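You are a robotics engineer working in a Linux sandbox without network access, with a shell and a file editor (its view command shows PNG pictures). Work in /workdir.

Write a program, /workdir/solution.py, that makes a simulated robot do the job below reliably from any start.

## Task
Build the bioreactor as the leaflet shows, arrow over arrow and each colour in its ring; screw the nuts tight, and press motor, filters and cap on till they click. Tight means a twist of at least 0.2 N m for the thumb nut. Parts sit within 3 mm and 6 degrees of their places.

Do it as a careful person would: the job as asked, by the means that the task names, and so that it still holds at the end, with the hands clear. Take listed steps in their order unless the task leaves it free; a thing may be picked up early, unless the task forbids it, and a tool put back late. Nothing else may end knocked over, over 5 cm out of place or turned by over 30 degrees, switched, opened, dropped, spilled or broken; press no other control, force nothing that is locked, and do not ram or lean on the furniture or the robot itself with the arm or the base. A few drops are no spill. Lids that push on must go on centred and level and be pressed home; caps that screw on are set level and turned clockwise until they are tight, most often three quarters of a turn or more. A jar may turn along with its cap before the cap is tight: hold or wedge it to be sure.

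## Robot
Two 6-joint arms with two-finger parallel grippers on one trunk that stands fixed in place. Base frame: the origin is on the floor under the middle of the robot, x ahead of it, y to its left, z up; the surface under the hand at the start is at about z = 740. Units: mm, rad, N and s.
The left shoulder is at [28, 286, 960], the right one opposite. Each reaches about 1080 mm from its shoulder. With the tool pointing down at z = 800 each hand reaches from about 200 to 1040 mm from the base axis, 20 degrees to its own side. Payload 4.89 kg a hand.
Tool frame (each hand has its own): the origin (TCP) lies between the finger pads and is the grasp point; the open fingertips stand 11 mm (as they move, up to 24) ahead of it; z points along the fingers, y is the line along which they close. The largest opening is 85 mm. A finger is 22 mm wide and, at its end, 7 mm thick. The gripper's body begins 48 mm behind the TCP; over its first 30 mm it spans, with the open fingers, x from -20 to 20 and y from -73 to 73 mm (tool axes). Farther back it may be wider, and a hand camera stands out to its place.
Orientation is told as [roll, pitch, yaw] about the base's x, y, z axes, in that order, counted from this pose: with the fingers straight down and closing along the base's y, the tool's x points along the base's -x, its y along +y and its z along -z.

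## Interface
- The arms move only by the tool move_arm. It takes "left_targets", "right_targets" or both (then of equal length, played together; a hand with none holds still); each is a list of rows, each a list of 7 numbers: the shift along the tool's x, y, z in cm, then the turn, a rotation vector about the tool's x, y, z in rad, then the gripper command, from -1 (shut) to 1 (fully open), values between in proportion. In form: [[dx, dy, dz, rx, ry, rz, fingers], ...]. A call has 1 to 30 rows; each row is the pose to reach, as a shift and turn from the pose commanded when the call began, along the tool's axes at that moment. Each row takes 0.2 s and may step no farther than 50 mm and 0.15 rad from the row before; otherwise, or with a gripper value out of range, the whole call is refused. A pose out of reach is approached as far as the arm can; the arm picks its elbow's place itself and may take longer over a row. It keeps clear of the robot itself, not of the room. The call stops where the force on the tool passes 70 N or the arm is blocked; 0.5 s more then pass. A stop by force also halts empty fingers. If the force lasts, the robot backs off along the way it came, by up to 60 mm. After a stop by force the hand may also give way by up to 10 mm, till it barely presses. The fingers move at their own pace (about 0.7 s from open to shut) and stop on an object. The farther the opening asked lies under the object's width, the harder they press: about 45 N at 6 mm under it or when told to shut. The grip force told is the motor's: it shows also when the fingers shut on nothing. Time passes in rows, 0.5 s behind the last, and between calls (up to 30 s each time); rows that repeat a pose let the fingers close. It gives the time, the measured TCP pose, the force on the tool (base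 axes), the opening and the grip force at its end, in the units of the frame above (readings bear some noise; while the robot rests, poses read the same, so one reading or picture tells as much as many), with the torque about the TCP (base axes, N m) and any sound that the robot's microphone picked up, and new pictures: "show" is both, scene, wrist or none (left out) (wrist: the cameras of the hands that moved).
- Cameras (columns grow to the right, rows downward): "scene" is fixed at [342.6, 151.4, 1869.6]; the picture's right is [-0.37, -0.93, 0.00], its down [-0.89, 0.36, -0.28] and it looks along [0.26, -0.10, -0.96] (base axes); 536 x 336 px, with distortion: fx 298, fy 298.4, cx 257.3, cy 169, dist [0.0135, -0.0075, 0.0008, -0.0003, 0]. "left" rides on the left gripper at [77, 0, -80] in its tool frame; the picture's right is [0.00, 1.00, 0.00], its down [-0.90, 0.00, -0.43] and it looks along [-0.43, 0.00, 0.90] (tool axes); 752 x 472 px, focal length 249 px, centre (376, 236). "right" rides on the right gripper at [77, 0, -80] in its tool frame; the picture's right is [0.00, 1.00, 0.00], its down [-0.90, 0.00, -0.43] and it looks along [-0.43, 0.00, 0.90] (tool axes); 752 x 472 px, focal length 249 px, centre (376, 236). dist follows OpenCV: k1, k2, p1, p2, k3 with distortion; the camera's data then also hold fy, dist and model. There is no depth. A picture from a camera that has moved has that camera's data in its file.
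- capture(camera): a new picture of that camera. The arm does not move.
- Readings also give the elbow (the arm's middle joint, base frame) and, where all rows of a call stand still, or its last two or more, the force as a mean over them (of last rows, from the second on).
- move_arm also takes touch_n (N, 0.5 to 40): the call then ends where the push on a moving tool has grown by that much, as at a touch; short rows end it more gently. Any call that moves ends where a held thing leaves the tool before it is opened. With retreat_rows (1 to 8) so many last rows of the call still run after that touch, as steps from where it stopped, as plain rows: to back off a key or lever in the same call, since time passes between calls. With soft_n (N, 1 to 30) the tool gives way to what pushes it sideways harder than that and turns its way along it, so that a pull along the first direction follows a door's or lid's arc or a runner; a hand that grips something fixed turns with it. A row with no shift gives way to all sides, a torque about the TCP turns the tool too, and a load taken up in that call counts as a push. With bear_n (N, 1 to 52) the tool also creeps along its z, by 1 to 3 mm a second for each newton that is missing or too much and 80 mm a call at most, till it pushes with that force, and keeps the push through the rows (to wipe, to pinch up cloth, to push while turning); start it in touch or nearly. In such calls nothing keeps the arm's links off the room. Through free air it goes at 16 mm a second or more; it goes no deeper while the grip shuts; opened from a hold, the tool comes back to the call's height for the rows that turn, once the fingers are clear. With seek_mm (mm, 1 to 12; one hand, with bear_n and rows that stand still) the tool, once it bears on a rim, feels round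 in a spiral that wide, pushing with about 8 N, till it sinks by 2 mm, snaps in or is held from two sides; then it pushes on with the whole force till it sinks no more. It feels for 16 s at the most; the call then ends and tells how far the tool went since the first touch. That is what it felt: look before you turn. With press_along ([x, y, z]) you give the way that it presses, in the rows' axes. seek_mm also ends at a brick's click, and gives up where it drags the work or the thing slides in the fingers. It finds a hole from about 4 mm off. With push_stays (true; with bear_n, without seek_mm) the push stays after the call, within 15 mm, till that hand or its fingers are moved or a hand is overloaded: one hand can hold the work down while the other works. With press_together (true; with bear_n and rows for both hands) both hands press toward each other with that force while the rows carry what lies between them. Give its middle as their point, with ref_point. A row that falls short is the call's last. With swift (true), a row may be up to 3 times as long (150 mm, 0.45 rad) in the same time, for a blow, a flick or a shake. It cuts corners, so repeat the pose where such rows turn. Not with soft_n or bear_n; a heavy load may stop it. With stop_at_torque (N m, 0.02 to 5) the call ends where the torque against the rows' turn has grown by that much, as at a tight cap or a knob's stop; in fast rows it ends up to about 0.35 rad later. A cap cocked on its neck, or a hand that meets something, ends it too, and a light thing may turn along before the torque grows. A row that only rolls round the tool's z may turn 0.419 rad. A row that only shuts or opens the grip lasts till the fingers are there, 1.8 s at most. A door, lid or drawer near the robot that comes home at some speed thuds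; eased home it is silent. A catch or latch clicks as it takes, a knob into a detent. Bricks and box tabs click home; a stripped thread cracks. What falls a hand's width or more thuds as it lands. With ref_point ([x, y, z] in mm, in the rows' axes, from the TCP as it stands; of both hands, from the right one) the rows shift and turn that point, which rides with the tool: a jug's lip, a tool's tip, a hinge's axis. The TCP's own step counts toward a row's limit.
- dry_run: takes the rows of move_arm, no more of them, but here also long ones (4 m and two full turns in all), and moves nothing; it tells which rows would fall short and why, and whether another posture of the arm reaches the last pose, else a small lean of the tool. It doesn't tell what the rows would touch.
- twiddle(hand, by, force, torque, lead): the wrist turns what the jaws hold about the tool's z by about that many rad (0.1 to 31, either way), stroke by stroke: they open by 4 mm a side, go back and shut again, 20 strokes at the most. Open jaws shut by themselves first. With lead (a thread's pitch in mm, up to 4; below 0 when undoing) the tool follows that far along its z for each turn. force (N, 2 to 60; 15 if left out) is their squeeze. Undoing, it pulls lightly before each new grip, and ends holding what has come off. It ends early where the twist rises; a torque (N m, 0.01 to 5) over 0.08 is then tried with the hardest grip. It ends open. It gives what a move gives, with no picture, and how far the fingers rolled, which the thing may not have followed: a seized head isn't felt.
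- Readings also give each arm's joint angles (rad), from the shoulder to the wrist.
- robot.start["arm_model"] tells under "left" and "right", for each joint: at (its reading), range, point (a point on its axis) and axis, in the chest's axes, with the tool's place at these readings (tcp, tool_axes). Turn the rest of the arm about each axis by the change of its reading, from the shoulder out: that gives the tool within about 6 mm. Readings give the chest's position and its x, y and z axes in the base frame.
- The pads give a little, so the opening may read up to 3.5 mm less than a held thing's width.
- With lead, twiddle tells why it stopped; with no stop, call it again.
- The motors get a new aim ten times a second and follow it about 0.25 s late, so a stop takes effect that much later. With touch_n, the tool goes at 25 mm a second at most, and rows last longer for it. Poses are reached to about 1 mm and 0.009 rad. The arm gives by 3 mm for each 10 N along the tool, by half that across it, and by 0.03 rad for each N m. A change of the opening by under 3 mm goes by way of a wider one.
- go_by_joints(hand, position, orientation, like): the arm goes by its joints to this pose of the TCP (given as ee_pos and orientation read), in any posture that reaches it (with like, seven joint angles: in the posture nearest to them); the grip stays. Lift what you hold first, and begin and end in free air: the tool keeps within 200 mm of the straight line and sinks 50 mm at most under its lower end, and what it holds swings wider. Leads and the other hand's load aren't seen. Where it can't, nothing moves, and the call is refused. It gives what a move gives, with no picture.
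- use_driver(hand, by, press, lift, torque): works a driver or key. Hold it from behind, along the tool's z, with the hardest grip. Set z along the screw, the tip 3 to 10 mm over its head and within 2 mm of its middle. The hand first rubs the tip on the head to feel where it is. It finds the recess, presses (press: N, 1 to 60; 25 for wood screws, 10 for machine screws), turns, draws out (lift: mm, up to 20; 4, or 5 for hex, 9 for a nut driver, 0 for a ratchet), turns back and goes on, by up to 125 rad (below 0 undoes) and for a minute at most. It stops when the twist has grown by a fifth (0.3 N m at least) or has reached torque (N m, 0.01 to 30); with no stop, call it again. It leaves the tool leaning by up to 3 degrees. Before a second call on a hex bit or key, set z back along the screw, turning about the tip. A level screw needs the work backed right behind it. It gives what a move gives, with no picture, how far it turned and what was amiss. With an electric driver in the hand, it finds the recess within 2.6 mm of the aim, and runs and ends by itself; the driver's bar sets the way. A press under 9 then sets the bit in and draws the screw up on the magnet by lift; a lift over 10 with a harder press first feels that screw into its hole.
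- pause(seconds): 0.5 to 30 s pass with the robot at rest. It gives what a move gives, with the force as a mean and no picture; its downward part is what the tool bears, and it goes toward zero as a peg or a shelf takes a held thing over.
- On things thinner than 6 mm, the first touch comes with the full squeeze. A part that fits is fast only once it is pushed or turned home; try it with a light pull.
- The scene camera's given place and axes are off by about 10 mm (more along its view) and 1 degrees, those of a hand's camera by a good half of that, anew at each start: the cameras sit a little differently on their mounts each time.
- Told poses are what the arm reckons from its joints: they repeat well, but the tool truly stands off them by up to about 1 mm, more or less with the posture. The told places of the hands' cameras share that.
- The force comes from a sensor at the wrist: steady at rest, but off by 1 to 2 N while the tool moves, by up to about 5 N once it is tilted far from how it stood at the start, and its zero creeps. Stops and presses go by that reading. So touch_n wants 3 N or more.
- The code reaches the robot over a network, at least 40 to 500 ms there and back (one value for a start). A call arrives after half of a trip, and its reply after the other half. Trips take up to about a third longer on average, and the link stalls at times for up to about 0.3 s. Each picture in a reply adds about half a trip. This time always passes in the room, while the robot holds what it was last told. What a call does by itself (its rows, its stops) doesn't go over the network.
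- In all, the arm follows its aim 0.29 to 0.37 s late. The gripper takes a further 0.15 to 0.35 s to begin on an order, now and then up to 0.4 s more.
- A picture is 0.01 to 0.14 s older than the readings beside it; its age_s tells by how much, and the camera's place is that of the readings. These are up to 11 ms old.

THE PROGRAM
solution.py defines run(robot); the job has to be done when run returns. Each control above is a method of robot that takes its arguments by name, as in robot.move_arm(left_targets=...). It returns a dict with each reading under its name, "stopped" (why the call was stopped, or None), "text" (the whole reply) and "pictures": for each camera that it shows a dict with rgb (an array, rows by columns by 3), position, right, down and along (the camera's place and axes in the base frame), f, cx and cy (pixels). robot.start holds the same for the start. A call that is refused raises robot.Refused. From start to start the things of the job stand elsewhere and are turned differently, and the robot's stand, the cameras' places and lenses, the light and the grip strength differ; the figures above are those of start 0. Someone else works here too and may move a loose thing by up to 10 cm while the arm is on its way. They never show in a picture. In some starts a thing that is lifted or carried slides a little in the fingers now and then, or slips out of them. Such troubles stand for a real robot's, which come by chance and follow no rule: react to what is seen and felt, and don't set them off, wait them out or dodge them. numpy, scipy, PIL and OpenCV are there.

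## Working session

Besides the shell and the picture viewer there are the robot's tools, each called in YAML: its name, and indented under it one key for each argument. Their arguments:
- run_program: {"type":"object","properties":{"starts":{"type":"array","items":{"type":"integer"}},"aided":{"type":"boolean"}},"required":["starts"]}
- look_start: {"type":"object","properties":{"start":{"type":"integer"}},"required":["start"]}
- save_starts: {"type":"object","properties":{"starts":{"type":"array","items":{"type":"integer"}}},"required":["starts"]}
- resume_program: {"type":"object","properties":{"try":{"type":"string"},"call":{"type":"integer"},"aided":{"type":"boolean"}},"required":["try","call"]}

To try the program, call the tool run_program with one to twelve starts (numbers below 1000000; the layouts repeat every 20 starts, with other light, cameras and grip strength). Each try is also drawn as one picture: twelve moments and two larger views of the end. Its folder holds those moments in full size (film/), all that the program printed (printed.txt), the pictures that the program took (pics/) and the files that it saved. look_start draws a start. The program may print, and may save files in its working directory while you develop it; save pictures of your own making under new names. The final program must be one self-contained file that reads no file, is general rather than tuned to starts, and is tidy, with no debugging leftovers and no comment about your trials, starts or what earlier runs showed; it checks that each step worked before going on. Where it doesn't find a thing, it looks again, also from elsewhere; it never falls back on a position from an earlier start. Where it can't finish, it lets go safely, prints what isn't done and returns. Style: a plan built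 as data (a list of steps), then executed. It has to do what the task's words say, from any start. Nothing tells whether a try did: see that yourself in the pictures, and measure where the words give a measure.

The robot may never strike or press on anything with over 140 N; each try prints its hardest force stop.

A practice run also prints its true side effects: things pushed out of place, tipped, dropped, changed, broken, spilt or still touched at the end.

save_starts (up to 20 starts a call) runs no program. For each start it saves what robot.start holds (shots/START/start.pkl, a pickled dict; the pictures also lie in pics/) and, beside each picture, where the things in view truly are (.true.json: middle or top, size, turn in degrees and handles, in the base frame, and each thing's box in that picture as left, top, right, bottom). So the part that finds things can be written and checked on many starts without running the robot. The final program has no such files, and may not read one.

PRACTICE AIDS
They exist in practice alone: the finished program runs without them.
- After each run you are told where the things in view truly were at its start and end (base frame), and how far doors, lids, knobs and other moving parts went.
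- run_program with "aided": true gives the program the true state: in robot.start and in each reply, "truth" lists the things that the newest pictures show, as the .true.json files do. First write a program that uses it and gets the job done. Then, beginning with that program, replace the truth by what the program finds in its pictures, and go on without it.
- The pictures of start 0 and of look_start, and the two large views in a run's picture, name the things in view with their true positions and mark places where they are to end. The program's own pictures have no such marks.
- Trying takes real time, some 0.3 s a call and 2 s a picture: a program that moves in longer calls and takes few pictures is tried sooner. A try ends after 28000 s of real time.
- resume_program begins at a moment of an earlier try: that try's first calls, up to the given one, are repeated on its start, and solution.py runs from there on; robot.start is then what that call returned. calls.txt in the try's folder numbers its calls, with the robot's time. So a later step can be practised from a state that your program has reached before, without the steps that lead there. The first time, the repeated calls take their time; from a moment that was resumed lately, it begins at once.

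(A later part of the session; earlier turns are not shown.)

```bash
cd /workdir && cat src/d_vision.py
```

```text
# ----------------------------------------------------------------------------- pictures

HUES = dict(red=(4, 14), yellow=(46, 13), green=(135, 32), blue=(216, 20), purple=(280, 26), tan=(36, 12))
TINTS = (*HUES, "dark", "white")
FLAT = np.array([30, 30, 0.01, 1e-5, 1e-5, 0.2])
FREE = np.array([10, 10, 10, 0.2, 0.2, 0.2])


class Camera:
    """A hand camera: its pose in the tool frame, first as told and then as calibration finds it."""

    def __init__(self, picture, tool):
        told = shift(*picture["position"])
        told[:3, :3] = Rotation.from_matrix(np.array([picture[k] for k in ("right", "down", "along")]).T).as_matrix()
        self.mount = inverse(tool) @ told
        self.grey = None


class View:
    """One picture of a hand camera, with the hand as it stood."""

    def __init__(self, picture, camera, hand):
        self.rgb = picture["rgb"]
        self.f, self.centre = picture["f"], np.array([picture["cx"], picture["cy"]])
        self.camera, self.hand = camera, hand
        self.maps = {}

    @property
    def pose(self):
        return self.hand.pose @ self.camera.mount

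    @property
    def eye(self):
        return self.pose[:3, 3]

    def pixels(self, points):
        pose = self.pose
        q = (points - pose[:3, 3]) @ pose[:3, :3]
        return self.centre + self.f * q[..., :2] / np.maximum(q[..., 2:], 1e-3)

    def inside(self, uv, margin=5):
        return np.all((uv > margin) & (uv < np.array(self.rgb.shape[1::-1]) - 1 - margin), -1)

    def shows(self, points, others=(), grow=1.5):
        """Which points are in the picture and hidden neither by the hand nor by other bodies."""
        seen = self.inside(self.pixels(points))
        eye = self.eye
        for body in [self.hand, *others]:
            if seen.any() and body.name != "vessel":
                seen[seen] = ~body.hides(eye, points[seen], grow)
        return seen

    def table_pixels(self):
        x, y = np.meshgrid(np.arange(450, 1000, 12.0), np.arange(-550, 550, 12.0))
        points = np.c_[x.ravel(), y.ravel(), np.full(x.size, TABLE)]
        uv = self.pixels(points[self.shows(points)]).astype(int)
        return self.rgb[uv[:, 1], uv[:, 0]]

    @cached_property
    def smooth(self):
        """The picture, slightly blurred, with the table's grey at 1 in every channel."""
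        return cv2.GaussianBlur(self.rgb.astype(np.float32) / self.camera.grey, (0, 0), 0.7)

    @cached_property
    def grain(self):
        """For each pixel, the direction across the edge there as a doubled angle; the clearer the edge, the longer."""
        down, right = np.gradient(self.smooth, axis=(0, 1))
        field = np.dstack([(right ** 2 - down ** 2).sum(2), 2 * (right * down).sum(2)])
        field /= np.linalg.norm(field, axis=2, keepdims=True) + 0.002
        return cv2.GaussianBlur(field, (0, 0), 0.8) * self.free[..., None]

    def open_pixels(self, bodies, cell):
        """For each pixel: 1 where none of the bodies shows, else 0."""
        height, width = self.rgb.shape[:2]
        uv = np.stack(np.meshgrid(np.arange(cell / 2, width, cell), np.arange(cell / 2, height, cell)), -1)
        rays = np.dstack([(uv - self.centre) / self.f, np.ones(uv.shape[:2])])
        eye, far = self.eye, carry(self.pose, 1500 * rays.reshape(-1, 3))
        mask = np.ones(len(far), np.uint8)
        for body in bodies:
            mask[body.hides(eye, far, 3.0)] = 0
        return cv2.resize(mask.reshape(uv.shape[:2]), (width, height), interpolation=cv2.INTER_NEAREST)

    @cached_property
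    def free(self):
        return self.open_pixels([self.hand], 8)

    def likeness(self, colour):
        """For each pixel, from 0 to 255, how much it looks like this colour."""
        if colour not in self.maps:
            hue, saturation, value = cv2.split(cv2.cvtColor(self.smooth, cv2.COLOR_RGB2HSV))
            if colour in HUES:
                middle, width = HUES[colour]
                like = ramp(abs((hue - middle + 180) % 360 - 180), 1.5 * width, width) * ramp(value * saturation, 0.05, 0.12)
                if colour == "tan":
                    like *= ramp(saturation, 0.15, 0.25) * ramp(saturation, 0.68, 0.55)
                else:
                    like *= ramp(saturation, *((0.4, 0.55) if colour == "yellow" else (0.25, 0.42)))
            elif colour == "white":
                like = ramp(value, 0.85, 1.15) * ramp(saturation, 0.3, 0.18)
            elif colour == "glass":
                like = ramp(np.hypot(*np.gradient(value)), 0.008, 0.03)
            else:
                like = ramp(value, 0.75, 0.55) * ramp(value * saturation, 0.2, 0.12)
            self.maps[colour] = (like * 255).astype(np.uint8) * self.free
        return self.maps[colour]


def sample(image, uv):
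    uv = uv.astype(np.float32)
    return cv2.remap(image, uv[..., 0], uv[..., 1], cv2.INTER_LINEAR, borderMode=cv2.BORDER_REPLICATE)


def visible_edges(body, view, others):
    """Edge points of the body that the view shows: own frame, pixels, and normals in the picture."""
    eye = view.eye
    scale = np.linalg.norm(body.middle - eye) / view.f
    own, along = body.outline(eye, 3 * scale)
    points = carry(body.pose, own)
    if body.name == "gripper":
        seen = view.inside(view.pixels(points))
    else:
        seen = view.shows(points, [b for b in others if b.name != body.name])
    if body.name not in ("vessel", "gripper") and seen.any():
        seen[seen] = ~body.hides(eye, points[seen], -0.25)
    points, along = points[seen], along[seen] @ body.pose[:3, :3].T
    uv = view.pixels(points)
    tangent = unit(view.pixels(points + 0.1 * along) - uv)
    return own[seen], uv, tangent[:, ::-1] * [1, -1]


def contrast(view, uv, normal, offsets):
    """The picture's contrast across edges, at offsets (pixels) along their normals."""
    at = uv[:, None] + offsets[:, None] * normal[:, None]
    across, along = 0.6 * normal[:, None], normal[:, None, ::-1] * [1, -1]
    step = sum(sample(view.smooth, at + k * along + across) - sample(view.smooth, at + k * along - across)
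               for k in (-1, 0, 1))
    return np.linalg.norm(step, axis=2) / 3


Match = namedtuple("Match", "body view own normal target weight")


def match_edges(body, view, others, reach):
    """Pairs the body's edge points with the picture's edges within reach (pixels)."""
    own, uv, normal = visible_edges(body, view, others)
    if len(own) < 6:
        return None
    offsets = np.arange(-reach - 0.5, reach + 0.6, 0.5)
    strength = contrast(view, uv, normal, offsets)
    left, mid, right = strength[:, :-2], strength[:, 1:-1], strength[:, 2:]
    peaks = mid * ((mid >= left) & (mid > right))
    best = np.argmax(np.sqrt(peaks) * np.exp(-0.5 * (offsets[1:-1] / reach) ** 2), 1)
    pick = np.arange(len(own)), best
    bend = np.minimum(left[pick] + right[pick] - 2 * mid[pick], -1e-6)
    offset = offsets[best + 1] + np.clip(0.25 * (left[pick] - right[pick]) / bend, -0.25, 0.25)
    faint = 0.35 if body.name == "vessel" else 1.0
    weight = ramp(peaks[pick], 0.025 * faint, 0.15 * faint)
    return Match(body, view, own, normal, np.sum(uv * normal, 1) + offset, weight)


def misfit(match):
    points = carry(match.body.pose, match.own)
    return np.sum(match.view.pixels(points) * match.normal, 1) - match.target, points


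def fit(bodies, views, others=(), freedom=FLAT, reaches=(4, 2.5, 1.5), pivot=None, calibrate=False):
    """Moves the bodies, and with calibrate the cameras' mounts, until edges and pictures agree.

    freedom gives the expected size of the shift and turn along each axis of the base, or of the pivot frame.
    """
    cameras = list(dict.fromkeys(v.camera for v in views)) if calibrate else []
    slot = {id(thing): slice(6 * k, 6 * k + 6) for k, thing in enumerate([*bodies, *cameras])}
    prior = np.diag(np.concatenate([freedom] * len(bodies) + [[8, 8, 8, 0.015, 0.015, 0.015]] * len(cameras)) ** -2.0)
    if pivot is not None:
        lever = np.eye(6)
        lever[:3, 3:] = np.cross(np.eye(3), bodies[0].place - pivot[:3, 3])
        lever = np.kron(np.eye(2), pivot[:3, :3].T) @ lever
        prior = lever.T @ prior @ lever
    for body in bodies:
        spin = np.r_[0, 0, 0, 1e4 * body.round * body.pose[:3, 2]]
        prior[slot[id(body)], slot[id(body)]] += np.outer(spin, spin)
    moved = np.zeros(len(prior))
    for reach in reaches:
        pairs = [(b, v, others) for v in views for b in bodies] + [(v.hand, v, ()) for v in views if calibrate]
        matches = [m for m in (match_edges(*pair, reach) for pair in pairs) if m]
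        for _ in range(4):
            system, pull = prior.copy(), -prior @ moved
            for m in matches:
                error, points = misfit(m)
                axes = m.view.pose[:3, :3]
                q = (points - m.view.eye) @ axes
                g = m.view.f / q[:, 2:] * np.c_[m.normal, -np.sum(m.normal * q[:, :2], 1) / q[:, 2]]
                blocks = {id(m.body): np.c_[g @ axes.T, np.cross(points - m.body.place, g @ axes.T)],
                          id(m.view.camera): -np.c_[g, np.cross(q, g)]}
                blocks = [(slot[key], block) for key, block in blocks.items() if key in slot]
                weight = m.weight / (1 + (error / (0.3 * reach)) ** 2) ** 2
                for rows, a in blocks:
                    pull[rows] -= a.T @ (weight * error)
                    for columns, b in blocks:
                        system[rows, columns] += a.T @ (weight[:, None] * b)
            step = np.linalg.solve(system, pull)
            moved += step
            for body in bodies:
                body.pose = nudged(body.pose, step[slot[id(body)]])
            for camera in cameras:
                part = step[slot[id(camera)]]
                camera.mount = camera.mount @ shift(*part[:3]) @ turn(*part[3:])


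def prepare_camera(views):
    """From one camera's views of the table: its grey, and a first correction of its mount by the open fingers."""
    view = views[0]
    colours = np.vstack([v.table_pixels() for v in views]).astype(np.float32)
    low, high = np.percentile(colours.sum(1), [45, 80])
    view.camera.grey = colours[(colours.sum(1) >= low) & (colours.sum(1) <= high)].mean(0)
    mean = np.mean([np.sqrt(v.rgb.mean(2, dtype=np.float32)) for v in views], 0)
    slopes = np.dstack(np.gradient(cv2.GaussianBlur(mean, (0, 0), 2.0))[::-1])
    own, _, normal = visible_edges(view.hand, view, ())
    points = carry(inverse(view.camera.mount), own)
    offsets = np.mgrid[-22:23:1.5, -22:23:1.5, -22:23:1.5].reshape(3, -1).T
    q = points - offsets[:, None]
    across = np.sum(sample(slopes, view.centre + view.f * q[..., :2] / q[..., 2:]) * normal, 2)
    view.camera.mount = view.camera.mount @ shift(*offsets[np.sqrt(abs(across)).sum(1).argmax()])
```

```bash
cd /workdir && cat src/e_find.py
```

```text
# ----------------------------------------------------------------------------- finding things

WORKSPACE = np.array([[340.0, -660.0], [1140.0, 700.0]])


class Mosaic:
    """Several views laid over each other on level slices, where a thing is sharp at its own height only."""

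    def __init__(self, views, ignored=(), area=WORKSPACE, cell=2.5):
        self.views, self.cell, self.corner = views, cell, area[0]
        self.masks = [view.free * view.open_pixels(ignored, 4) for view in views]
        self.x, self.y = np.meshgrid(*[np.arange(*area[:, k], cell, dtype=np.float32) for k in (0, 1)])
        self.slices = {}

    def slice(self, colour, z):
        if (colour, z) not in self.slices:
            total, weights = np.zeros_like(self.x), np.full_like(self.x, 0.05)
            for view, mask in zip(self.views, self.masks):
                eye, axes = view.eye.astype(np.float32), view.pose[:3, :3]
                lens = np.array([[view.f, 0, view.centre[0]], [0, view.f, view.centre[1]], [0, 0, 1]])
                warp = lens @ axes.T @ np.c_[self.cell * np.eye(3, 2), np.r_[self.corner, TABLE + z] - eye]
                both = cv2.warpPerspective(cv2.merge([view.likeness(colour) * mask, 255 * mask]), warp, self.x.shape[::-1],
                                           flags=cv2.INTER_LINEAR | cv2.WARP_INVERSE_MAP)
                offset = self.x - eye[0], self.y - eye[1], np.float32(TABLE + z) - eye[2]
                ahead = sum(o * float(a) for o, a in zip(offset, axes[:, 2])) > 20
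                weight = ahead * (160000 / (sum(o * o for o in offset) + 40000)) ** 2 / 255
                total += weight * both[..., 0]
                weights += weight * both[..., 1]
            self.slices[colour, z] = total / weights
        return self.slices[colour, z]

    def response(self, mark):
        n = int(mark.outer / self.cell) + 1
        r = self.cell * np.hypot(*np.mgrid[-n:n + 1, -n:n + 1])
        kernel = ramp(r, mark.inner - 1.5, mark.inner + 1) * ramp(r, mark.outer + 1.5, mark.outer - 1)
        return cv2.filter2D(self.slice(mark.colour, round(mark.z)), -1, mark.weight * kernel / kernel.sum())

    def candidates(self, marks, yaws=(0.0,), count=6):
        """The level poses at which the marks show best, with their scores."""
        spots = {}
        for mark in marks:
            spots[mark.x, mark.y] = spots.get((mark.x, mark.y), 0) + self.response(mark)
        best, best_yaw = np.full_like(self.x, -9), np.zeros_like(self.x)
        for yaw in yaws:
            score = sum(cv2.warpAffine(image, np.c_[np.eye(2), -carry(turn(z=yaw), [*xy, 0])[:2] / self.cell], image.shape[::-1])
                        for xy, image in spots.items())
            best_yaw[score > best] = yaw
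            best = np.maximum(best, score)
        best /= sum(max(m.weight, 0) for m in marks)
        found = []
        for _ in range(count):
            at = np.unravel_index(best.argmax(), best.shape)
            found.append((best[at], shift(self.x[at], self.y[at], TABLE) @ turn(z=best_yaw[at])))
            best[np.hypot(self.x - self.x[at], self.y - self.y[at]) < 18] = -9
        return found


@lru_cache(maxsize=None)
def solid_skin(solid):
    return Body("solid", [solid]).skin(4)


def colour_support(body, views, others, colours=TINTS):
    """How much of the body's coloured surface shows its colour in the views."""
    total = count = 0.0
    for solid in body.solids:
        if isinstance(solid, Tube) and solid.colour in colours:
            points = carry(body.pose, solid_skin(solid))
            for view in views:
                seen = points[view.shows(points, [b for b in others if b.name != body.name])]
                seen = seen[~body.hides(view.eye, seen, -0.3)] if len(seen) else seen
                if len(seen):
                    weight = (300 / np.linalg.norm(body.middle - view.eye)) ** 2
                    total += weight * sample(view.likeness(solid.colour), view.pixels(seen)[None]).sum(dtype=float) / 255
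                    count += weight * len(seen)
    return total / (count + 2)


def edge_support(body, views, others):
    """How much of the body's outline lies on edges of the views, and how many points tell."""
    matches = [m for m in (match_edges(body, view, others, 2) for view in views) if m]
    count = sum(len(m.weight) for m in matches)
    return sum(m.weight @ ramp(abs(misfit(m)[0]), 1.4, 0.7) for m in matches) / (count + 5), count


def tinted(name):
    return [solid for solid in SHAPES[name] if isinstance(solid, Tube) and solid.colour in TINTS]


def heart(name):
    """The middle of a part's coloured solids, in its own frame."""
    return np.vstack([solid_skin(solid) for solid in tinted(name)]).mean(0) * UP


@lru_cache(maxsize=None)
def aspects(name):
    """How a round part looks from every 10 degrees of its xz plane, from above to below.

    For each direction: points on its edges, the same a little farther along the edges, and points of its colours.
    """
    body, rng, looks = Body(name, SHAPES[name], np.eye(4)), np.random.default_rng(0), []
    skin = np.vstack([solid_skin(solid) for solid in tinted(name)])
    for angle in np.radians(np.arange(0, 181, 10)):
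        eye = heart(name) + carry(turn(y=angle), 220 * UP)
        points, along = body.outline(eye, 1.5)
        edges, colours = (rng.choice(np.flatnonzero(~body.hides(eye, p, -0.25)), 50) for p in (points, skin))
        looks.append(np.vstack([points[edges], points[edges] + 0.3 * along[edges], skin[colours[:25]]]))
    return (np.array(looks) - heart(name)).astype(np.float32)


def resemblance(name, places, axes, view):
    """For many places and axes of a round part, how well its edges and how well its colours agree with a view."""
    toward = unit(view.eye - places)
    across = unit(np.cross(axes, toward))
    look = np.round(np.degrees(np.arccos(np.clip(np.sum(axes * toward, 1), -1, 1))) / 10).astype(int)
    uv = view.pixels(places[:, None] + aspects(name)[look] @ np.stack([np.cross(across, axes), across, axes], 1))
    x, y = unit(uv[:, 50:100] - uv[:, :50]).T
    edges = np.sum(sample(view.grain, uv[:, :50]).T * [y * y - x * x, -2 * x * y], 0).mean(0)
    colours = np.max([sample(view.likeness(c), uv[:, 100:]) for c in {s.colour for s in tinted(name)}], 0)
    return edges, colours.mean(1) / 255


def tumbled(name, seed, views, count=5):
    """The likeliest distinct poses of a round part whose colours are near a seed, refined from many attitudes at once."""
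    rng, n, k = np.random.default_rng(0), 48, 20
    turns, heights = 2.4 * np.arange(n), np.linspace(-1, 1, n)
    axes = np.c_[np.sqrt(1 - heights ** 2) * np.cos(turns), np.sqrt(1 - heights ** 2) * np.sin(turns), heights]
    places, length = np.tile(seed, (n, 1)), np.ptp(aspects(name)[..., 2])
    for spread in np.geomspace(1, 0.1, 12):
        steps = rng.normal(size=(n, k, 6)) * spread * (rng.random((n, k, 1)) > [0.3, 0.3, 0.3, 0, 0, 0])
        steps[:, 0] = 0
        places = (places[:, None] + 4 * steps[..., :3]).reshape(-1, 3)
        axes = unit(axes[:, None] + min(0.3, 25 / length) * steps[..., 3:]).reshape(-1, 3)
        edges, colours = np.mean([resemblance(name, places, axes, view) for view in views], 0)
        score = edges + (0.2 + spread) * colours
        best = score.reshape(n, k).argmax(1) + k * np.arange(n)
        places, axes, score = places[best], axes[best], score[best]
    poses = []
    for i in np.argsort(-score):
        if len(poses) < count and all(axes[i] @ pose[:3, 2] < 0.98 for pose in poses):
            attitude = turn(z=np.arctan2(axes[i, 1], axes[i, 0])) @ turn(y=np.arccos(axes[i, 2]))
            poses.append(shift(*places[i]) @ attitude @ shift(*-heart(name)))
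    return poses


class Scene:
    """Where everything is believed to be."""

    def __init__(self):
        self.bodies, self.witnesses = {}, {}

    def __getitem__(self, name):
        return self.bodies[name]

    def add(self, body, views):
        self.bodies[body.name], self.witnesses[body.name] = body, nearest_views(body.middle, views, 4)

    def but(self, *names):
        return [body for name, body in self.bodies.items() if name not in names]

    def trust(self, body, views):
        """From 0 to 1, how well the views bear out a body's outline and colours."""
        others = self.but(body.name)
        edges = edge_support(body, views, others)[0]
        if not any(isinstance(s, Tube) and s.colour in TINTS for s in body.solids):
            return edges
        return min(edges, 0.2 + colour_support(body, views, others))

    def impossible(self, body, slack):
        """Whether a body would reach into the table or another thing by more than slack."""
        core = carry(body.pose, part_skin(body.name))
        if body.name != "leaflet" and core[:, 2].min() < TABLE - 2 * slack:
            return True
        return any(other.gap(core).min() < -slack for other in self.but(body.name))

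    def best(self, name, poses, views, freedom, enough=0.66, slack=4):
        """The best borne out of a part's possible poses after fitting, with its trust."""
        ranked = [(0.0, None)]
        for pose in poses:
            body = Body(name, SHAPES[name], pose)
            near = nearest_views(body.middle, views)
            if near and not self.impossible(body, 2 * slack):
                fit([body], near, self.but(name), freedom, (5, 3, 2, 1.5))
                ranked.append((0.0 if self.impossible(body, slack) else self.trust(body, near), body))
                if ranked[-1][0] > enough:
                    break
        return max(ranked, key=first)

    def find_standing(self, name, mosaic):
        marks = MARKS[name]
        turning = any(m.x or m.y for m in marks)
        found = mosaic.candidates(marks, np.radians(np.arange(0, 360, 3)) if turning else (0.0,), 3 if turning else 12)
        return self.best(name, [pose for score, pose in found if score > 0.15], mosaic.views, FLAT)

    def seeds(self, name, mosaic):
        """Places where a part's colours show and no known thing is."""
        solid = max(tinted(name), key=lambda s: s.r * (s.z1 - s.z0 + 5))
        found, seeds = [], []
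        for z in (8, 18, 32, 50, 70, 90, 115, 135, 160):
            marks = [m for c in {s.colour for s in tinted(name)} for m in spot(c, solid.bore * (solid.bore > 9), solid.r, z)]
            found += [(score, pose[:3, 3] + z * UP) for score, pose in mosaic.candidates(marks, count=12)]
        for score, seed in sorted(found, key=lambda entry: -entry[0]):
            free = all(other.gap(seed[None])[0] > 3 for other in self.but(name))
            if free and score > 0.1 and all(np.linalg.norm(seed - other) > 30 for other in seeds):
                seeds.append(seed)
        return seeds[:5]

    def find_fallen(self, name, seed, views):
        """The best borne out pose of a round part that lies any way up near a seed, with its trust."""
        near = nearest_views(seed, views, 4, self.but(name))
        return self.best(name, tumbled(name, seed, near), near, FREE / 2, enough=1) if len(near) > 1 else (0.0, None)


def nearest_views(point, views, count=6, others=()):
    showing = [view for view in views if view.shows(point[None], others, -1)[0]]
    return sorted(showing, key=lambda view: np.linalg.norm(view.eye - point))[:count]
```

```bash
cd /workdir && cat src/f_hand.py src/g_plan.py
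```

```text
# ----------------------------------------------------------------------------- the arms

DOWN = turn(y=np.pi)
OPEN = 85.0
HOUSING = Body("housing", [Box(None, 60, 100, -20, 20, -118, -82), Box(None, -58, -30, -20, 20, -124, -82),
                           Tube(None, 40, -190, -98)]).skin(14)


def tool_pose(place, yaw=0.0, pitch=0.0):
    """The tool pointing down, swung forward by pitch and then turned by yaw."""
    return shift(*place) @ turn(z=yaw) @ turn(y=-pitch) @ DOWN


@lru_cache(maxsize=None)
def hand_skin(width):
    return np.vstack([gripper(width).skin(8), HOUSING])


class Trouble(Exception):
    """Something did not go as it should."""


Posture = namedtuple("Posture", "spare bearing roll joints")


class Hand:
    """One arm: what it can reach, and its moves."""

    def __init__(self, robot, name):
        self.robot, self.name = robot, name
        self.side = 1 if name == "left" else -1
        self.shoulder = np.array(robot.start["chest position"]) + robot.start["arm_model"][name]["point"][0]
        self.reply = robot.start
        self.camera = Camera(robot.start["pictures"][name], self.pose)
        self.opening = OPEN
        self.load, self.load_width = None, 0.0
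        self.heard = ""

    def reading(self, key):
        return np.array(self.reply[f"{self.name}_{key}"], float)

    @property
    def pose(self):
        pose = shift(*self.reading("ee_pos"))
        pose[:3, :3] = Rotation.from_euler("xyz", self.reading("orientation")).as_matrix()
        return pose @ DOWN

    @property
    def width(self):
        return float(self.reading("gripper_width"))

    @property
    def clicked(self):
        return "snap" in self.heard or "click" in self.heard

    def posture(self, tool):
        """For a tool pose: the reach to spare, the arm's bearing, the wrist's roll, and points along the arm."""
        wrist = tool[:3, 3] - 242 * tool[:3, 2] - self.shoulder
        bearing = np.arctan2(wrist[1], wrist[0]) + self.side * np.arcsin(min(1, 134 / np.hypot(*wrist[:2])))
        ahead, across = np.array([np.cos(bearing), np.sin(bearing), 0]), np.array([-np.sin(bearing), np.cos(bearing), 0])
        link = unit(np.cross(tool[:3, 2], across))
        end = wrist - 100 * link + 127 * self.side * across
        span = np.hypot(end @ ahead, end[2])
        rise = np.arctan2(end[2], end @ ahead) + np.arccos(np.clip((span ** 2 + 425 ** 2 - 392 ** 2) / (850 * span), -1, 1))
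        elbow = 425 * (np.cos(rise) * ahead + np.sin(rise) * UP)
        roll = np.arctan2(np.cross(link, tool[:3, 0]) @ tool[:3, 2], -link @ tool[:3, 0])
        joints = [wrist, wrist - 50 * link, wrist - 100 * link, (wrist - 100 * link + end) / 2, *np.linspace(end, elbow, 7)]
        return Posture(min(816 - span, span - 190, 100 * (3.0 - abs(roll))), bearing, roll, np.array(joints) + self.shoulder)

    def gaps(self, tool, width, bodies, load=None):
        """How far the hand, its arm and its load stay from each of the bodies, and last from the table."""
        skin = carry(tool, hand_skin(round(width)))
        above_table = skin[:, 2].min() - TABLE
        if load:
            skin = np.vstack([skin, carry(tool @ load.pose, part_skin(load.name))])
        joints, gaps = self.posture(tool).joints, []
        for body in bodies:
            own = carry(inverse(body.pose), skin)
            near = np.all((own > body.low - 30) & (own < body.high + 30), 1)
            by_arm = body.gap(joints).min() - 56 if joints[:, 2].min() < body.middle[2] + body.radius + 86 else 30
            gaps.append(min(30, by_arm, body.gap(skin[near]).min() if near.any() else 30))
        return np.array(gaps + [above_table + 4])

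    def glide(self, start, goal):
        """A function that gives the poses from start (0) to goal (1), rolling the way that the wrist allows."""
        ends = []
        for tool in (start, goal):
            frame = tool @ DOWN
            yaw = np.arctan2(frame[1, 0] - frame[0, 1], frame[0, 0] + frame[1, 1])
            posture = self.posture(tool)
            guess = posture.bearing + posture.roll
            ends.append(np.r_[tool[:3, 3], guess + wrap(yaw - guess), rotvec(turn(z=-yaw) @ frame)])

        def between(share):
            v = ends[0] + share * (ends[1] - ends[0])
            return shift(*v[:3]) @ turn(z=v[3]) @ turn(*v[4:]) @ DOWN
        change = ends[1] - ends[0]
        return between, np.linalg.norm(change[:3]), abs(change[3]) + np.linalg.norm(change[4:])

    def path(self, goals, step):
        """Row poses through the goals; long legs start and end gently."""
        poses = [self.pose]
        for goal in goals:
            between, length, angle = self.glide(poses[-1], goal)
            n = int(np.ceil(max(length / step, angle / 0.14, 1e-3)))
            if length > 0.5 or angle > 0.02 or goal is goals[-1]:
                paces = np.r_[0.35, np.ones(n - 1), 0.45, 0.2] if length > 30 and step > 10 else np.ones(n)
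                poses += [between(share) for share in np.cumsum(paces) / paces.sum()]
        return poses[1:]

    def send(self, rows, show="none", **options):
        """One call with these shifts (mm) and turns. Gives the reason for a stop, or None."""
        rows = np.c_[np.array(rows) * [0.1, 0.1, 0.1, 1, 1, 1], np.full(len(rows), 2 * self.opening / OPEN - 1)]
        try:
            self.reply = self.robot.move_arm(**{self.name + "_targets": rows.tolist()}, show=show, **options)
        except self.robot.Refused as refusal:
            raise Trouble(f"a move was refused: {refusal}") from None
        self.heard += str(self.reply.get("heard") or "")
        stop = self.reply["stopped"]
        gone = self.width < 2 or "left the tool" in (stop or "")
        if self.load and (gone or self.width < self.load_width - 3):
            name, self.load, self.load_width = self.load.name, None if gone else self.load, self.width
            raise Trouble(f"the {name} slipped")
        return stop

    def play(self, poses, show="none", **options):
        """Runs the row poses, in as many calls as they take. Gives the reason for a stop, or None."""
        origin, stop = self.pose, None
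        while poses and not stop:
            rows = []
            for pose in poses[:30]:
                relative = inverse(origin) @ pose
                rows.append([*relative[:3, 3], *rotvec(relative)])
                if np.linalg.norm(rows[-1][3:]) > 2.7:
                    break
            origin, poses = poses[len(rows) - 1], poses[len(rows):]
            stop = self.send(rows, "none" if poses else show, **options)
        return stop

    def move(self, *goals, step=45, **options):
        return self.play(self.path(goals, step), **options)

    def twist(self, angle, pace, about, rise=0.0, **options):
        """Turns clockwise about the upright through a point, by pace a row, having first risen by some mm."""
        own = inverse(self.pose)
        axis = own[:3, :3] @ -UP
        if axis[2] > 0.999:
            axis = UP
        else:
            pace, options["ref_point"] = min(pace, 0.14), carry(own, about).tolist()
        if "bear_n" in options:
            options["press_along"] = axis.tolist()
        count = min(int(np.ceil(abs(angle) / pace)), 29)
        turns = np.sign(angle) * np.minimum(pace * np.arange(rise == 0, count + 1), abs(angle))
        return self.send([[*(-rise * axis), *(a * axis)] for a in turns], **options)

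    def press(self, force, rows=1, **options):
        """Bears straight down with this force."""
        return self.send([np.zeros(6)] * rows, bear_n=force, press_along=(-self.pose[2, :3]).tolist(), **options)

    def wiggle(self, force, reach, swing):
        """Bears down lightly while the tool circles and swivels, by a little more each row."""
        k = np.arange(30)
        size = np.minimum((k + 4) / 20, 1) * (k < 28)
        down = -self.pose[2, :3]
        shifts = reach * np.c_[np.cos(0.8 * k), np.sin(0.8 * k), 0 * k] @ self.pose[:3, :3]
        rows = size[:, None] * np.c_[shifts, np.outer(swing * np.sin(0.47 * k), down)]
        return self.send(rows, bear_n=force, press_along=down.tolist())

    def grip(self, opening, **options):
        self.opening = float(np.clip(opening, 0, OPEN))
        return self.play([self.pose], **options)

    def view(self):
        """The picture that came with the last move, or else a new one."""
        if self.name not in (self.reply.get("pictures") or {}):
            self.play([self.pose], show="wrist")
        return View(self.reply["pictures"][self.name], self.camera, gripper(self.width, self.pose))


# ----------------------------------------------------------------------------- the plan

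class Grip(namedtuple("Grip", "z width depth side roll flats", defaults=(0.0, 0.0, 36))):
    """Where a part is held: the height, the width there, how far below that the fingertips end, the offset from the
    part's axis, how far the fingers lean in toward that axis, and in how many directions they may close."""

    @property
    def span(self):
        """The opening at which the fingers just pass the part on their way straight down."""
        return self.width + 2 * self.depth * np.sin(self.roll)


Step = namedtuple("Step", "action part base seat entry grip", defaults=(None,) * 4)
NUT_GRIP = Grip(10.5, 27, 6)


def port_step(part, grip):
    depth = seat_depth(part)
    return Step("set", part, "head plate", (*PORTS[RACKED[part]], 12 - depth), depth, grip)


# A step: what is done; the part; what it sits on, and where in that thing's frame; how far above its seat it
# begins to engage; where it is gripped.
PLAN = [
    *[Step("set", f"{c} bottle", "stand", (*RINGS[c], DECK), 14, Grip(66, 24.5, 5.5)) for c in ("yellow", "green", "blue")],
    Step("set", "vessel", "stand", (0, 0, DECK), 18, Grip(87.4, 11.5, 30, side=56.6, roll=0.25)),
    Step("set", "gasket", "vessel", (0, 0, 81), 9, Grip(10.5, 15, 4, side=54.5)),
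    Step("set", "head plate", "stand", (0, 0, 117), 20, Grip(19, 43, 5.5, flats=12)),
    *[Step(action, nut, "head plate", (*xy, 14), 6, NUT_GRIP) for nut, xy in zip(NUTS, STUDS) for action in ("set", "screw")],
    Step("tighten", "nuts", grip=NUT_GRIP),
    Step("set", "stirrer", "head plate", (0, 0, -72), 97, Grip(110, 30, 7.5)),
    port_step("temperature probe", Grip(101, 16, 8)),
    port_step("oxygen probe", Grip(101, 16, 8)),
    port_step("acidity probe", Grip(101, 16, 8)),
    port_step("sampling pipe", Grip(84, 16, 7)),
    port_step("sparger", Grip(96, 16, 7)),
    port_step("condenser", Grip(55, 20, 8)),
    Step("click", "motor", "stirrer", (0, 0, 118), 10, Grip(37, 32, 9)),
    Step("click", "cap", "sampling pipe", (0, 0, 91), 10, Grip(17.5, 15, 3.5)),
    Step("click", "air filter", "sparger", (0, 0, 103), 10, Grip(24.5, 6, 2.5)),
    Step("click", "exhaust filter", "condenser", (0, 0, 64), 10, Grip(24.5, 6, 2.5)),
]
STEPS = {step.part: step for step in PLAN if step.action in ("set", "click")}
RELAY_GRIPS = {"air filter": Grip(16, 28, 3), "exhaust filter": Grip(16, 28, 3)}
STEEPEST = dict(set=60, click=24, relay=180)  # degrees between the fingers and the part's axis

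# Tool poses (x, y, z, yaw in degrees) from which the whole table is seen, and where an idle hand waits.
SURVEY = dict(left=[(760, 420, 1060, -20), (770, 170, 1060, -90), (520, 150, 1040, 0), (600, 300, 1040, 90), (520, 480, 1040, 10)],
              right=[(520, -170, 1040, 0), (780, -190, 1060, 80), (850, -380, 1030, 150), (790, -430, 1040, 0),
                     (620, -280, 1040, -90), (520, -480, 1040, -15)])
PARKING = dict(left=(440, 560, 1060, 10), right=(440, -560, 1060, -10))


# ----------------------------------------------------------------------------- choosing grasps and ways

PICK_MARGIN, STROKE_MARGIN, RELEASE_MARGIN = 12.0, 8.0, 6.0
FLIGHT = TABLE + 140
Transfer = namedtuple("Transfer", "cost hand grasp pick place")
PITCHES = sorted([6, 18, *range(-180, 181, 12)], key=abs)
SPINS = [turn(z=a) for a in np.radians(np.arange(0, 360, 10))]


def raised(pose, by):
    return shift(z=by) @ pose


def grasp_pose(grip, pitch, side=1):
    """The tool in the part's frame; a pitched finger's foremost corner stays where a straight one's tip would be."""
    rise = np.sign(np.cos(pitch)) * (grip.depth * (abs(np.cos(pitch)) - 1) + 11 * abs(np.sin(pitch)))
    attitude = turn(x=-side * grip.roll) @ turn(y=-pitch) @ DOWN
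    return shift(0, side * grip.side, grip.z + rise) @ attitude @ shift(z=grip.depth - fingertip(grip.width))


def off_table(tool, grip):
    """The tool pose, raised as far as keeps the fingertips off the table."""
    corners = [(x, y, fingertip(grip.width)) for x in (-10, 10) for y in (-grip.width / 2 - 10, grip.width / 2 + 10)]
    return raised(tool, max(0, TABLE + 1.5 - carry(tool, corners)[:, 2].min()))


def purchase(body, grip, grasp):
    """How many mm of the part's flank lie between the pads; 0 where the fingers would run into the part."""
    own = body.at(np.eye(4))
    if own.gap(carry(grasp, hand_skin(round(grip.width + 6)))).min() < 0.5:
        return 0
    line = np.outer(np.arange(0.5, body.high[2]), UP) + [0, np.sign(grasp[1, 3]) * grip.side, 0]
    flank = np.min([own.gap(line + [0, y, 0]) for y in (grip.width / 2 - 1, 1 - grip.width / 2)], 0) < 0.3
    x, _, z = carry(inverse(grasp), line[flank]).T
    return np.sum((abs(x) < 11) & (z < fingertip(grip.width)))


def clamped(held, grip, grasp):
    """A part's pose in the tool frame, once the pads have centred it and squared it up."""
    centre, axis = carry(held, [0, np.sign(grasp[1, 3]) * grip.side, grip.z]), held[:3, 2]
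    squared = unit(axis * [1, 0, 1] + [0, grasp[2, 1], 0])
    return shift(centre[0], 0, centre[2]) @ turn(*np.cross(axis, squared)) @ shift(*-centre) @ held


def lift_height(name):
    return 15 + seat_depth(name) if name in RACKED else 25


def stance_cost(hand, tool, width, lift, bodies):
    """How awkward it is to come down to a tool pose, and to rise from it by lift; infinite where it can't be done."""
    if tool[2, 2] > -0.45:
        return np.inf
    postures = [hand.posture(raised(tool, z)) for z in (0, lift)]
    spare = min(p.spare for p in postures)
    if spare < 4:
        return np.inf
    gaps = hand.gaps(tool, width, bodies)
    for z in (15, 40) if gaps.min() > 0.5 else ():
        gaps = np.minimum(gaps, hand.gaps(raised(tool, z), width, bodies))
    if gaps.min() <= 0.5:
        return np.inf
    return 12 * np.exp(-gaps / 4).sum() + 4 * np.exp(-spare / 25) + 0.25 * abs(postures[0].roll) + 10 * (1 + tool[2, 2])


def grasp_choices(body, grip, pitch, goal):
    """Grasps of this pitch, each with the poses that the part may be taken to have, as it is round or not."""
    for side in (1, -1) if grip.side else (1,):
        grasp = grasp_pose(grip, pitch, side)
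        if not body.round:
            yield from ((turn(z=2 * np.pi * (k + 0.5) / grip.flats) @ grasp, [body.pose]) for k in range(grip.flats))
        elif lean(body.pose) < 0.1:
            yield grasp, [body.pose @ spin for spin in SPINS]
        else:
            level = body.pose @ turn(z=np.arctan2(body.pose[2, 1], body.pose[2, 0]))
            for roll, lower in product(np.radians([0, 180, 20, -20, 160, -160]), (0, 5) if body.name in RACKED else (0,)):
                start, cleared = level @ turn(z=roll), shift(z=-lower) @ grasp
                for pose in (start, goal):
                    cleared = inverse(pose) @ off_table(pose @ cleared, grip)
                if (start @ cleared)[2, 2] < -0.45:
                    yield cleared, [start]


def plan_transfer(hands, body, goal, step, bodies):
    """The best way for one hand to take a part and bring it to a goal pose, or None."""
    grip, ways = step.grip, []
    spins = [shift(*goal[:3, 3]) @ spin @ shift(*-goal[:3, 3]) for spin in SPINS] if body.round else [np.eye(4)]
    for pitch in np.radians([p for p in PITCHES if abs(p) <= STEEPEST[step.action]]):
        surcharge = 6 * abs(pitch) + (pitch != 0) + 2 * (pitch < 0)
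        if ways and min(w.cost for w in ways) < 2 * surcharge + 4:
            break
        for (grasp, starts), hand in product(grasp_choices(body, grip, pitch, goal), hands):
            cost, pick = min(((stance_cost(hand, start @ grasp, grip.span + PICK_MARGIN, lift_height(body.name), bodies)
                               + 40 * abs((start @ grasp)[2, 1] - grasp[2, 1]), start @ grasp) for start in starts), key=first)
            hold = purchase(body, grip, grasp) if np.isfinite(cost) else 0
            if hold > 2:
                more, place = min(((stance_cost(hand, spin @ goal @ grasp, grip.span + RELEASE_MARGIN, step.entry + 25, bodies),
                                    spin @ goal @ grasp) for spin in spins), key=first)
                ways.append(Transfer(cost + more + surcharge + 20 / hold, hand, grasp, pick, place))
    return min((w for w in ways if np.isfinite(w.cost)), key=first, default=None)


def plan_stance(hands, nut, grip, bodies):
    """The hand and the grasp that turn a nut best, upright if they can, and the tool pose in the middle of its stroke."""
    ways = []
    for pitch in np.radians([0, 12, 18, 24]):
        grasp = grasp_pose(grip, pitch)
        for hand in hands:
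            costs = [stance_cost(hand, nut @ spin @ grasp, grip.width + STROKE_MARGIN, 20, bodies) for spin in SPINS]
            costs = np.max([np.roll(costs, k) for k in range(-4, 5)], 0)
            tool = nut @ SPINS[costs.argmin()] @ grasp
            ways.append(Transfer(costs.min() + 30 * pitch, hand, grasp, tool, tool))
    return min((w for w in ways if np.isfinite(w.cost)), key=first, default=None)


def plan_relay(hands, body, goal, step, rests, bodies):
    """A way to set a part down in one of the rests, upright or at least less upturned, from where it can go on."""
    relay = step._replace(action="relay", entry=lift_height(body.name) - 15, grip=RELAY_GRIPS.get(body.name, step.grip))
    for tilt, rest in product(np.radians([0, 70, -70]), rests):
        if tilt == 0 and plan_transfer(hands, body.at(rest), goal, step, bodies):
            way = plan_transfer(hands, body, rest, relay, bodies)
        elif tilt != 0 and lean(body.pose) > np.radians(100):
            pose = rest @ turn(y=tilt)
            way = plan_transfer(hands, body, raised(pose, TABLE - carry(pose, part_skin(body.name))[:, 2].min()), relay, bodies)
        else:
            continue
        if way:
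            return relay, way
    raise Trouble(f"no hand can bring the {step.part} to its place")


def within_reach(hand, tool):
    """The tool pose, drawn in toward the shoulder as far as it takes to reach it."""
    inward = unit((hand.shoulder - tool[:3, 3]) * [1, 1, 0])
    for _ in range(40):
        if hand.posture(tool).spare > 3:
            break
        tool = shift(*(5 * inward)) @ tool
    return tool


def plan_route(hand, goal, bodies):
    """Two poses by way of which the hand gets to the goal: up, across as low as is safe, and down."""
    start, width = hand.pose, max(hand.width, hand.opening)
    skin = hand_skin(round(width))
    if hand.load:
        skin = np.vstack([skin, carry(hand.load.pose, part_skin(hand.load.name))])
    low = max(start[2, 3], goal[2, 3])
    if np.linalg.norm((goal - start)[:2, 3]) > 60:
        low = max(low, *(FLIGHT - (skin @ tool[2, :3]).min() for tool in (start, goal)))
    routes = []
    for z in low + np.arange(0, 260, 20):
        corners = [start, *(within_reach(hand, raised(tool, z - tool[2, 3])) for tool in (start, goal)), goal]
        margin = np.inf
        for leg in (1, 0, 2):
            between, length, angle = hand.glide(*corners[leg:leg + 2])
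            for share in np.linspace(0, 1, int(length / 20 + angle / 0.15) + 2) if margin > -30 else ():
                tool = between(share)
                wanted = 20 if leg == 1 else min(3, np.linalg.norm((tool - corners[3 * (leg // 2)])[:2, 3]) - 3)
                margin = min(margin, hand.gaps(tool, width, bodies, hand.load).min() - wanted)
        routes.append((margin, corners[1:3]))
        if margin >= 0:
            break
    margin, corners = max(routes, key=first)
    if margin < -16:
        raise Trouble("there is no clear way")
    return corners
```

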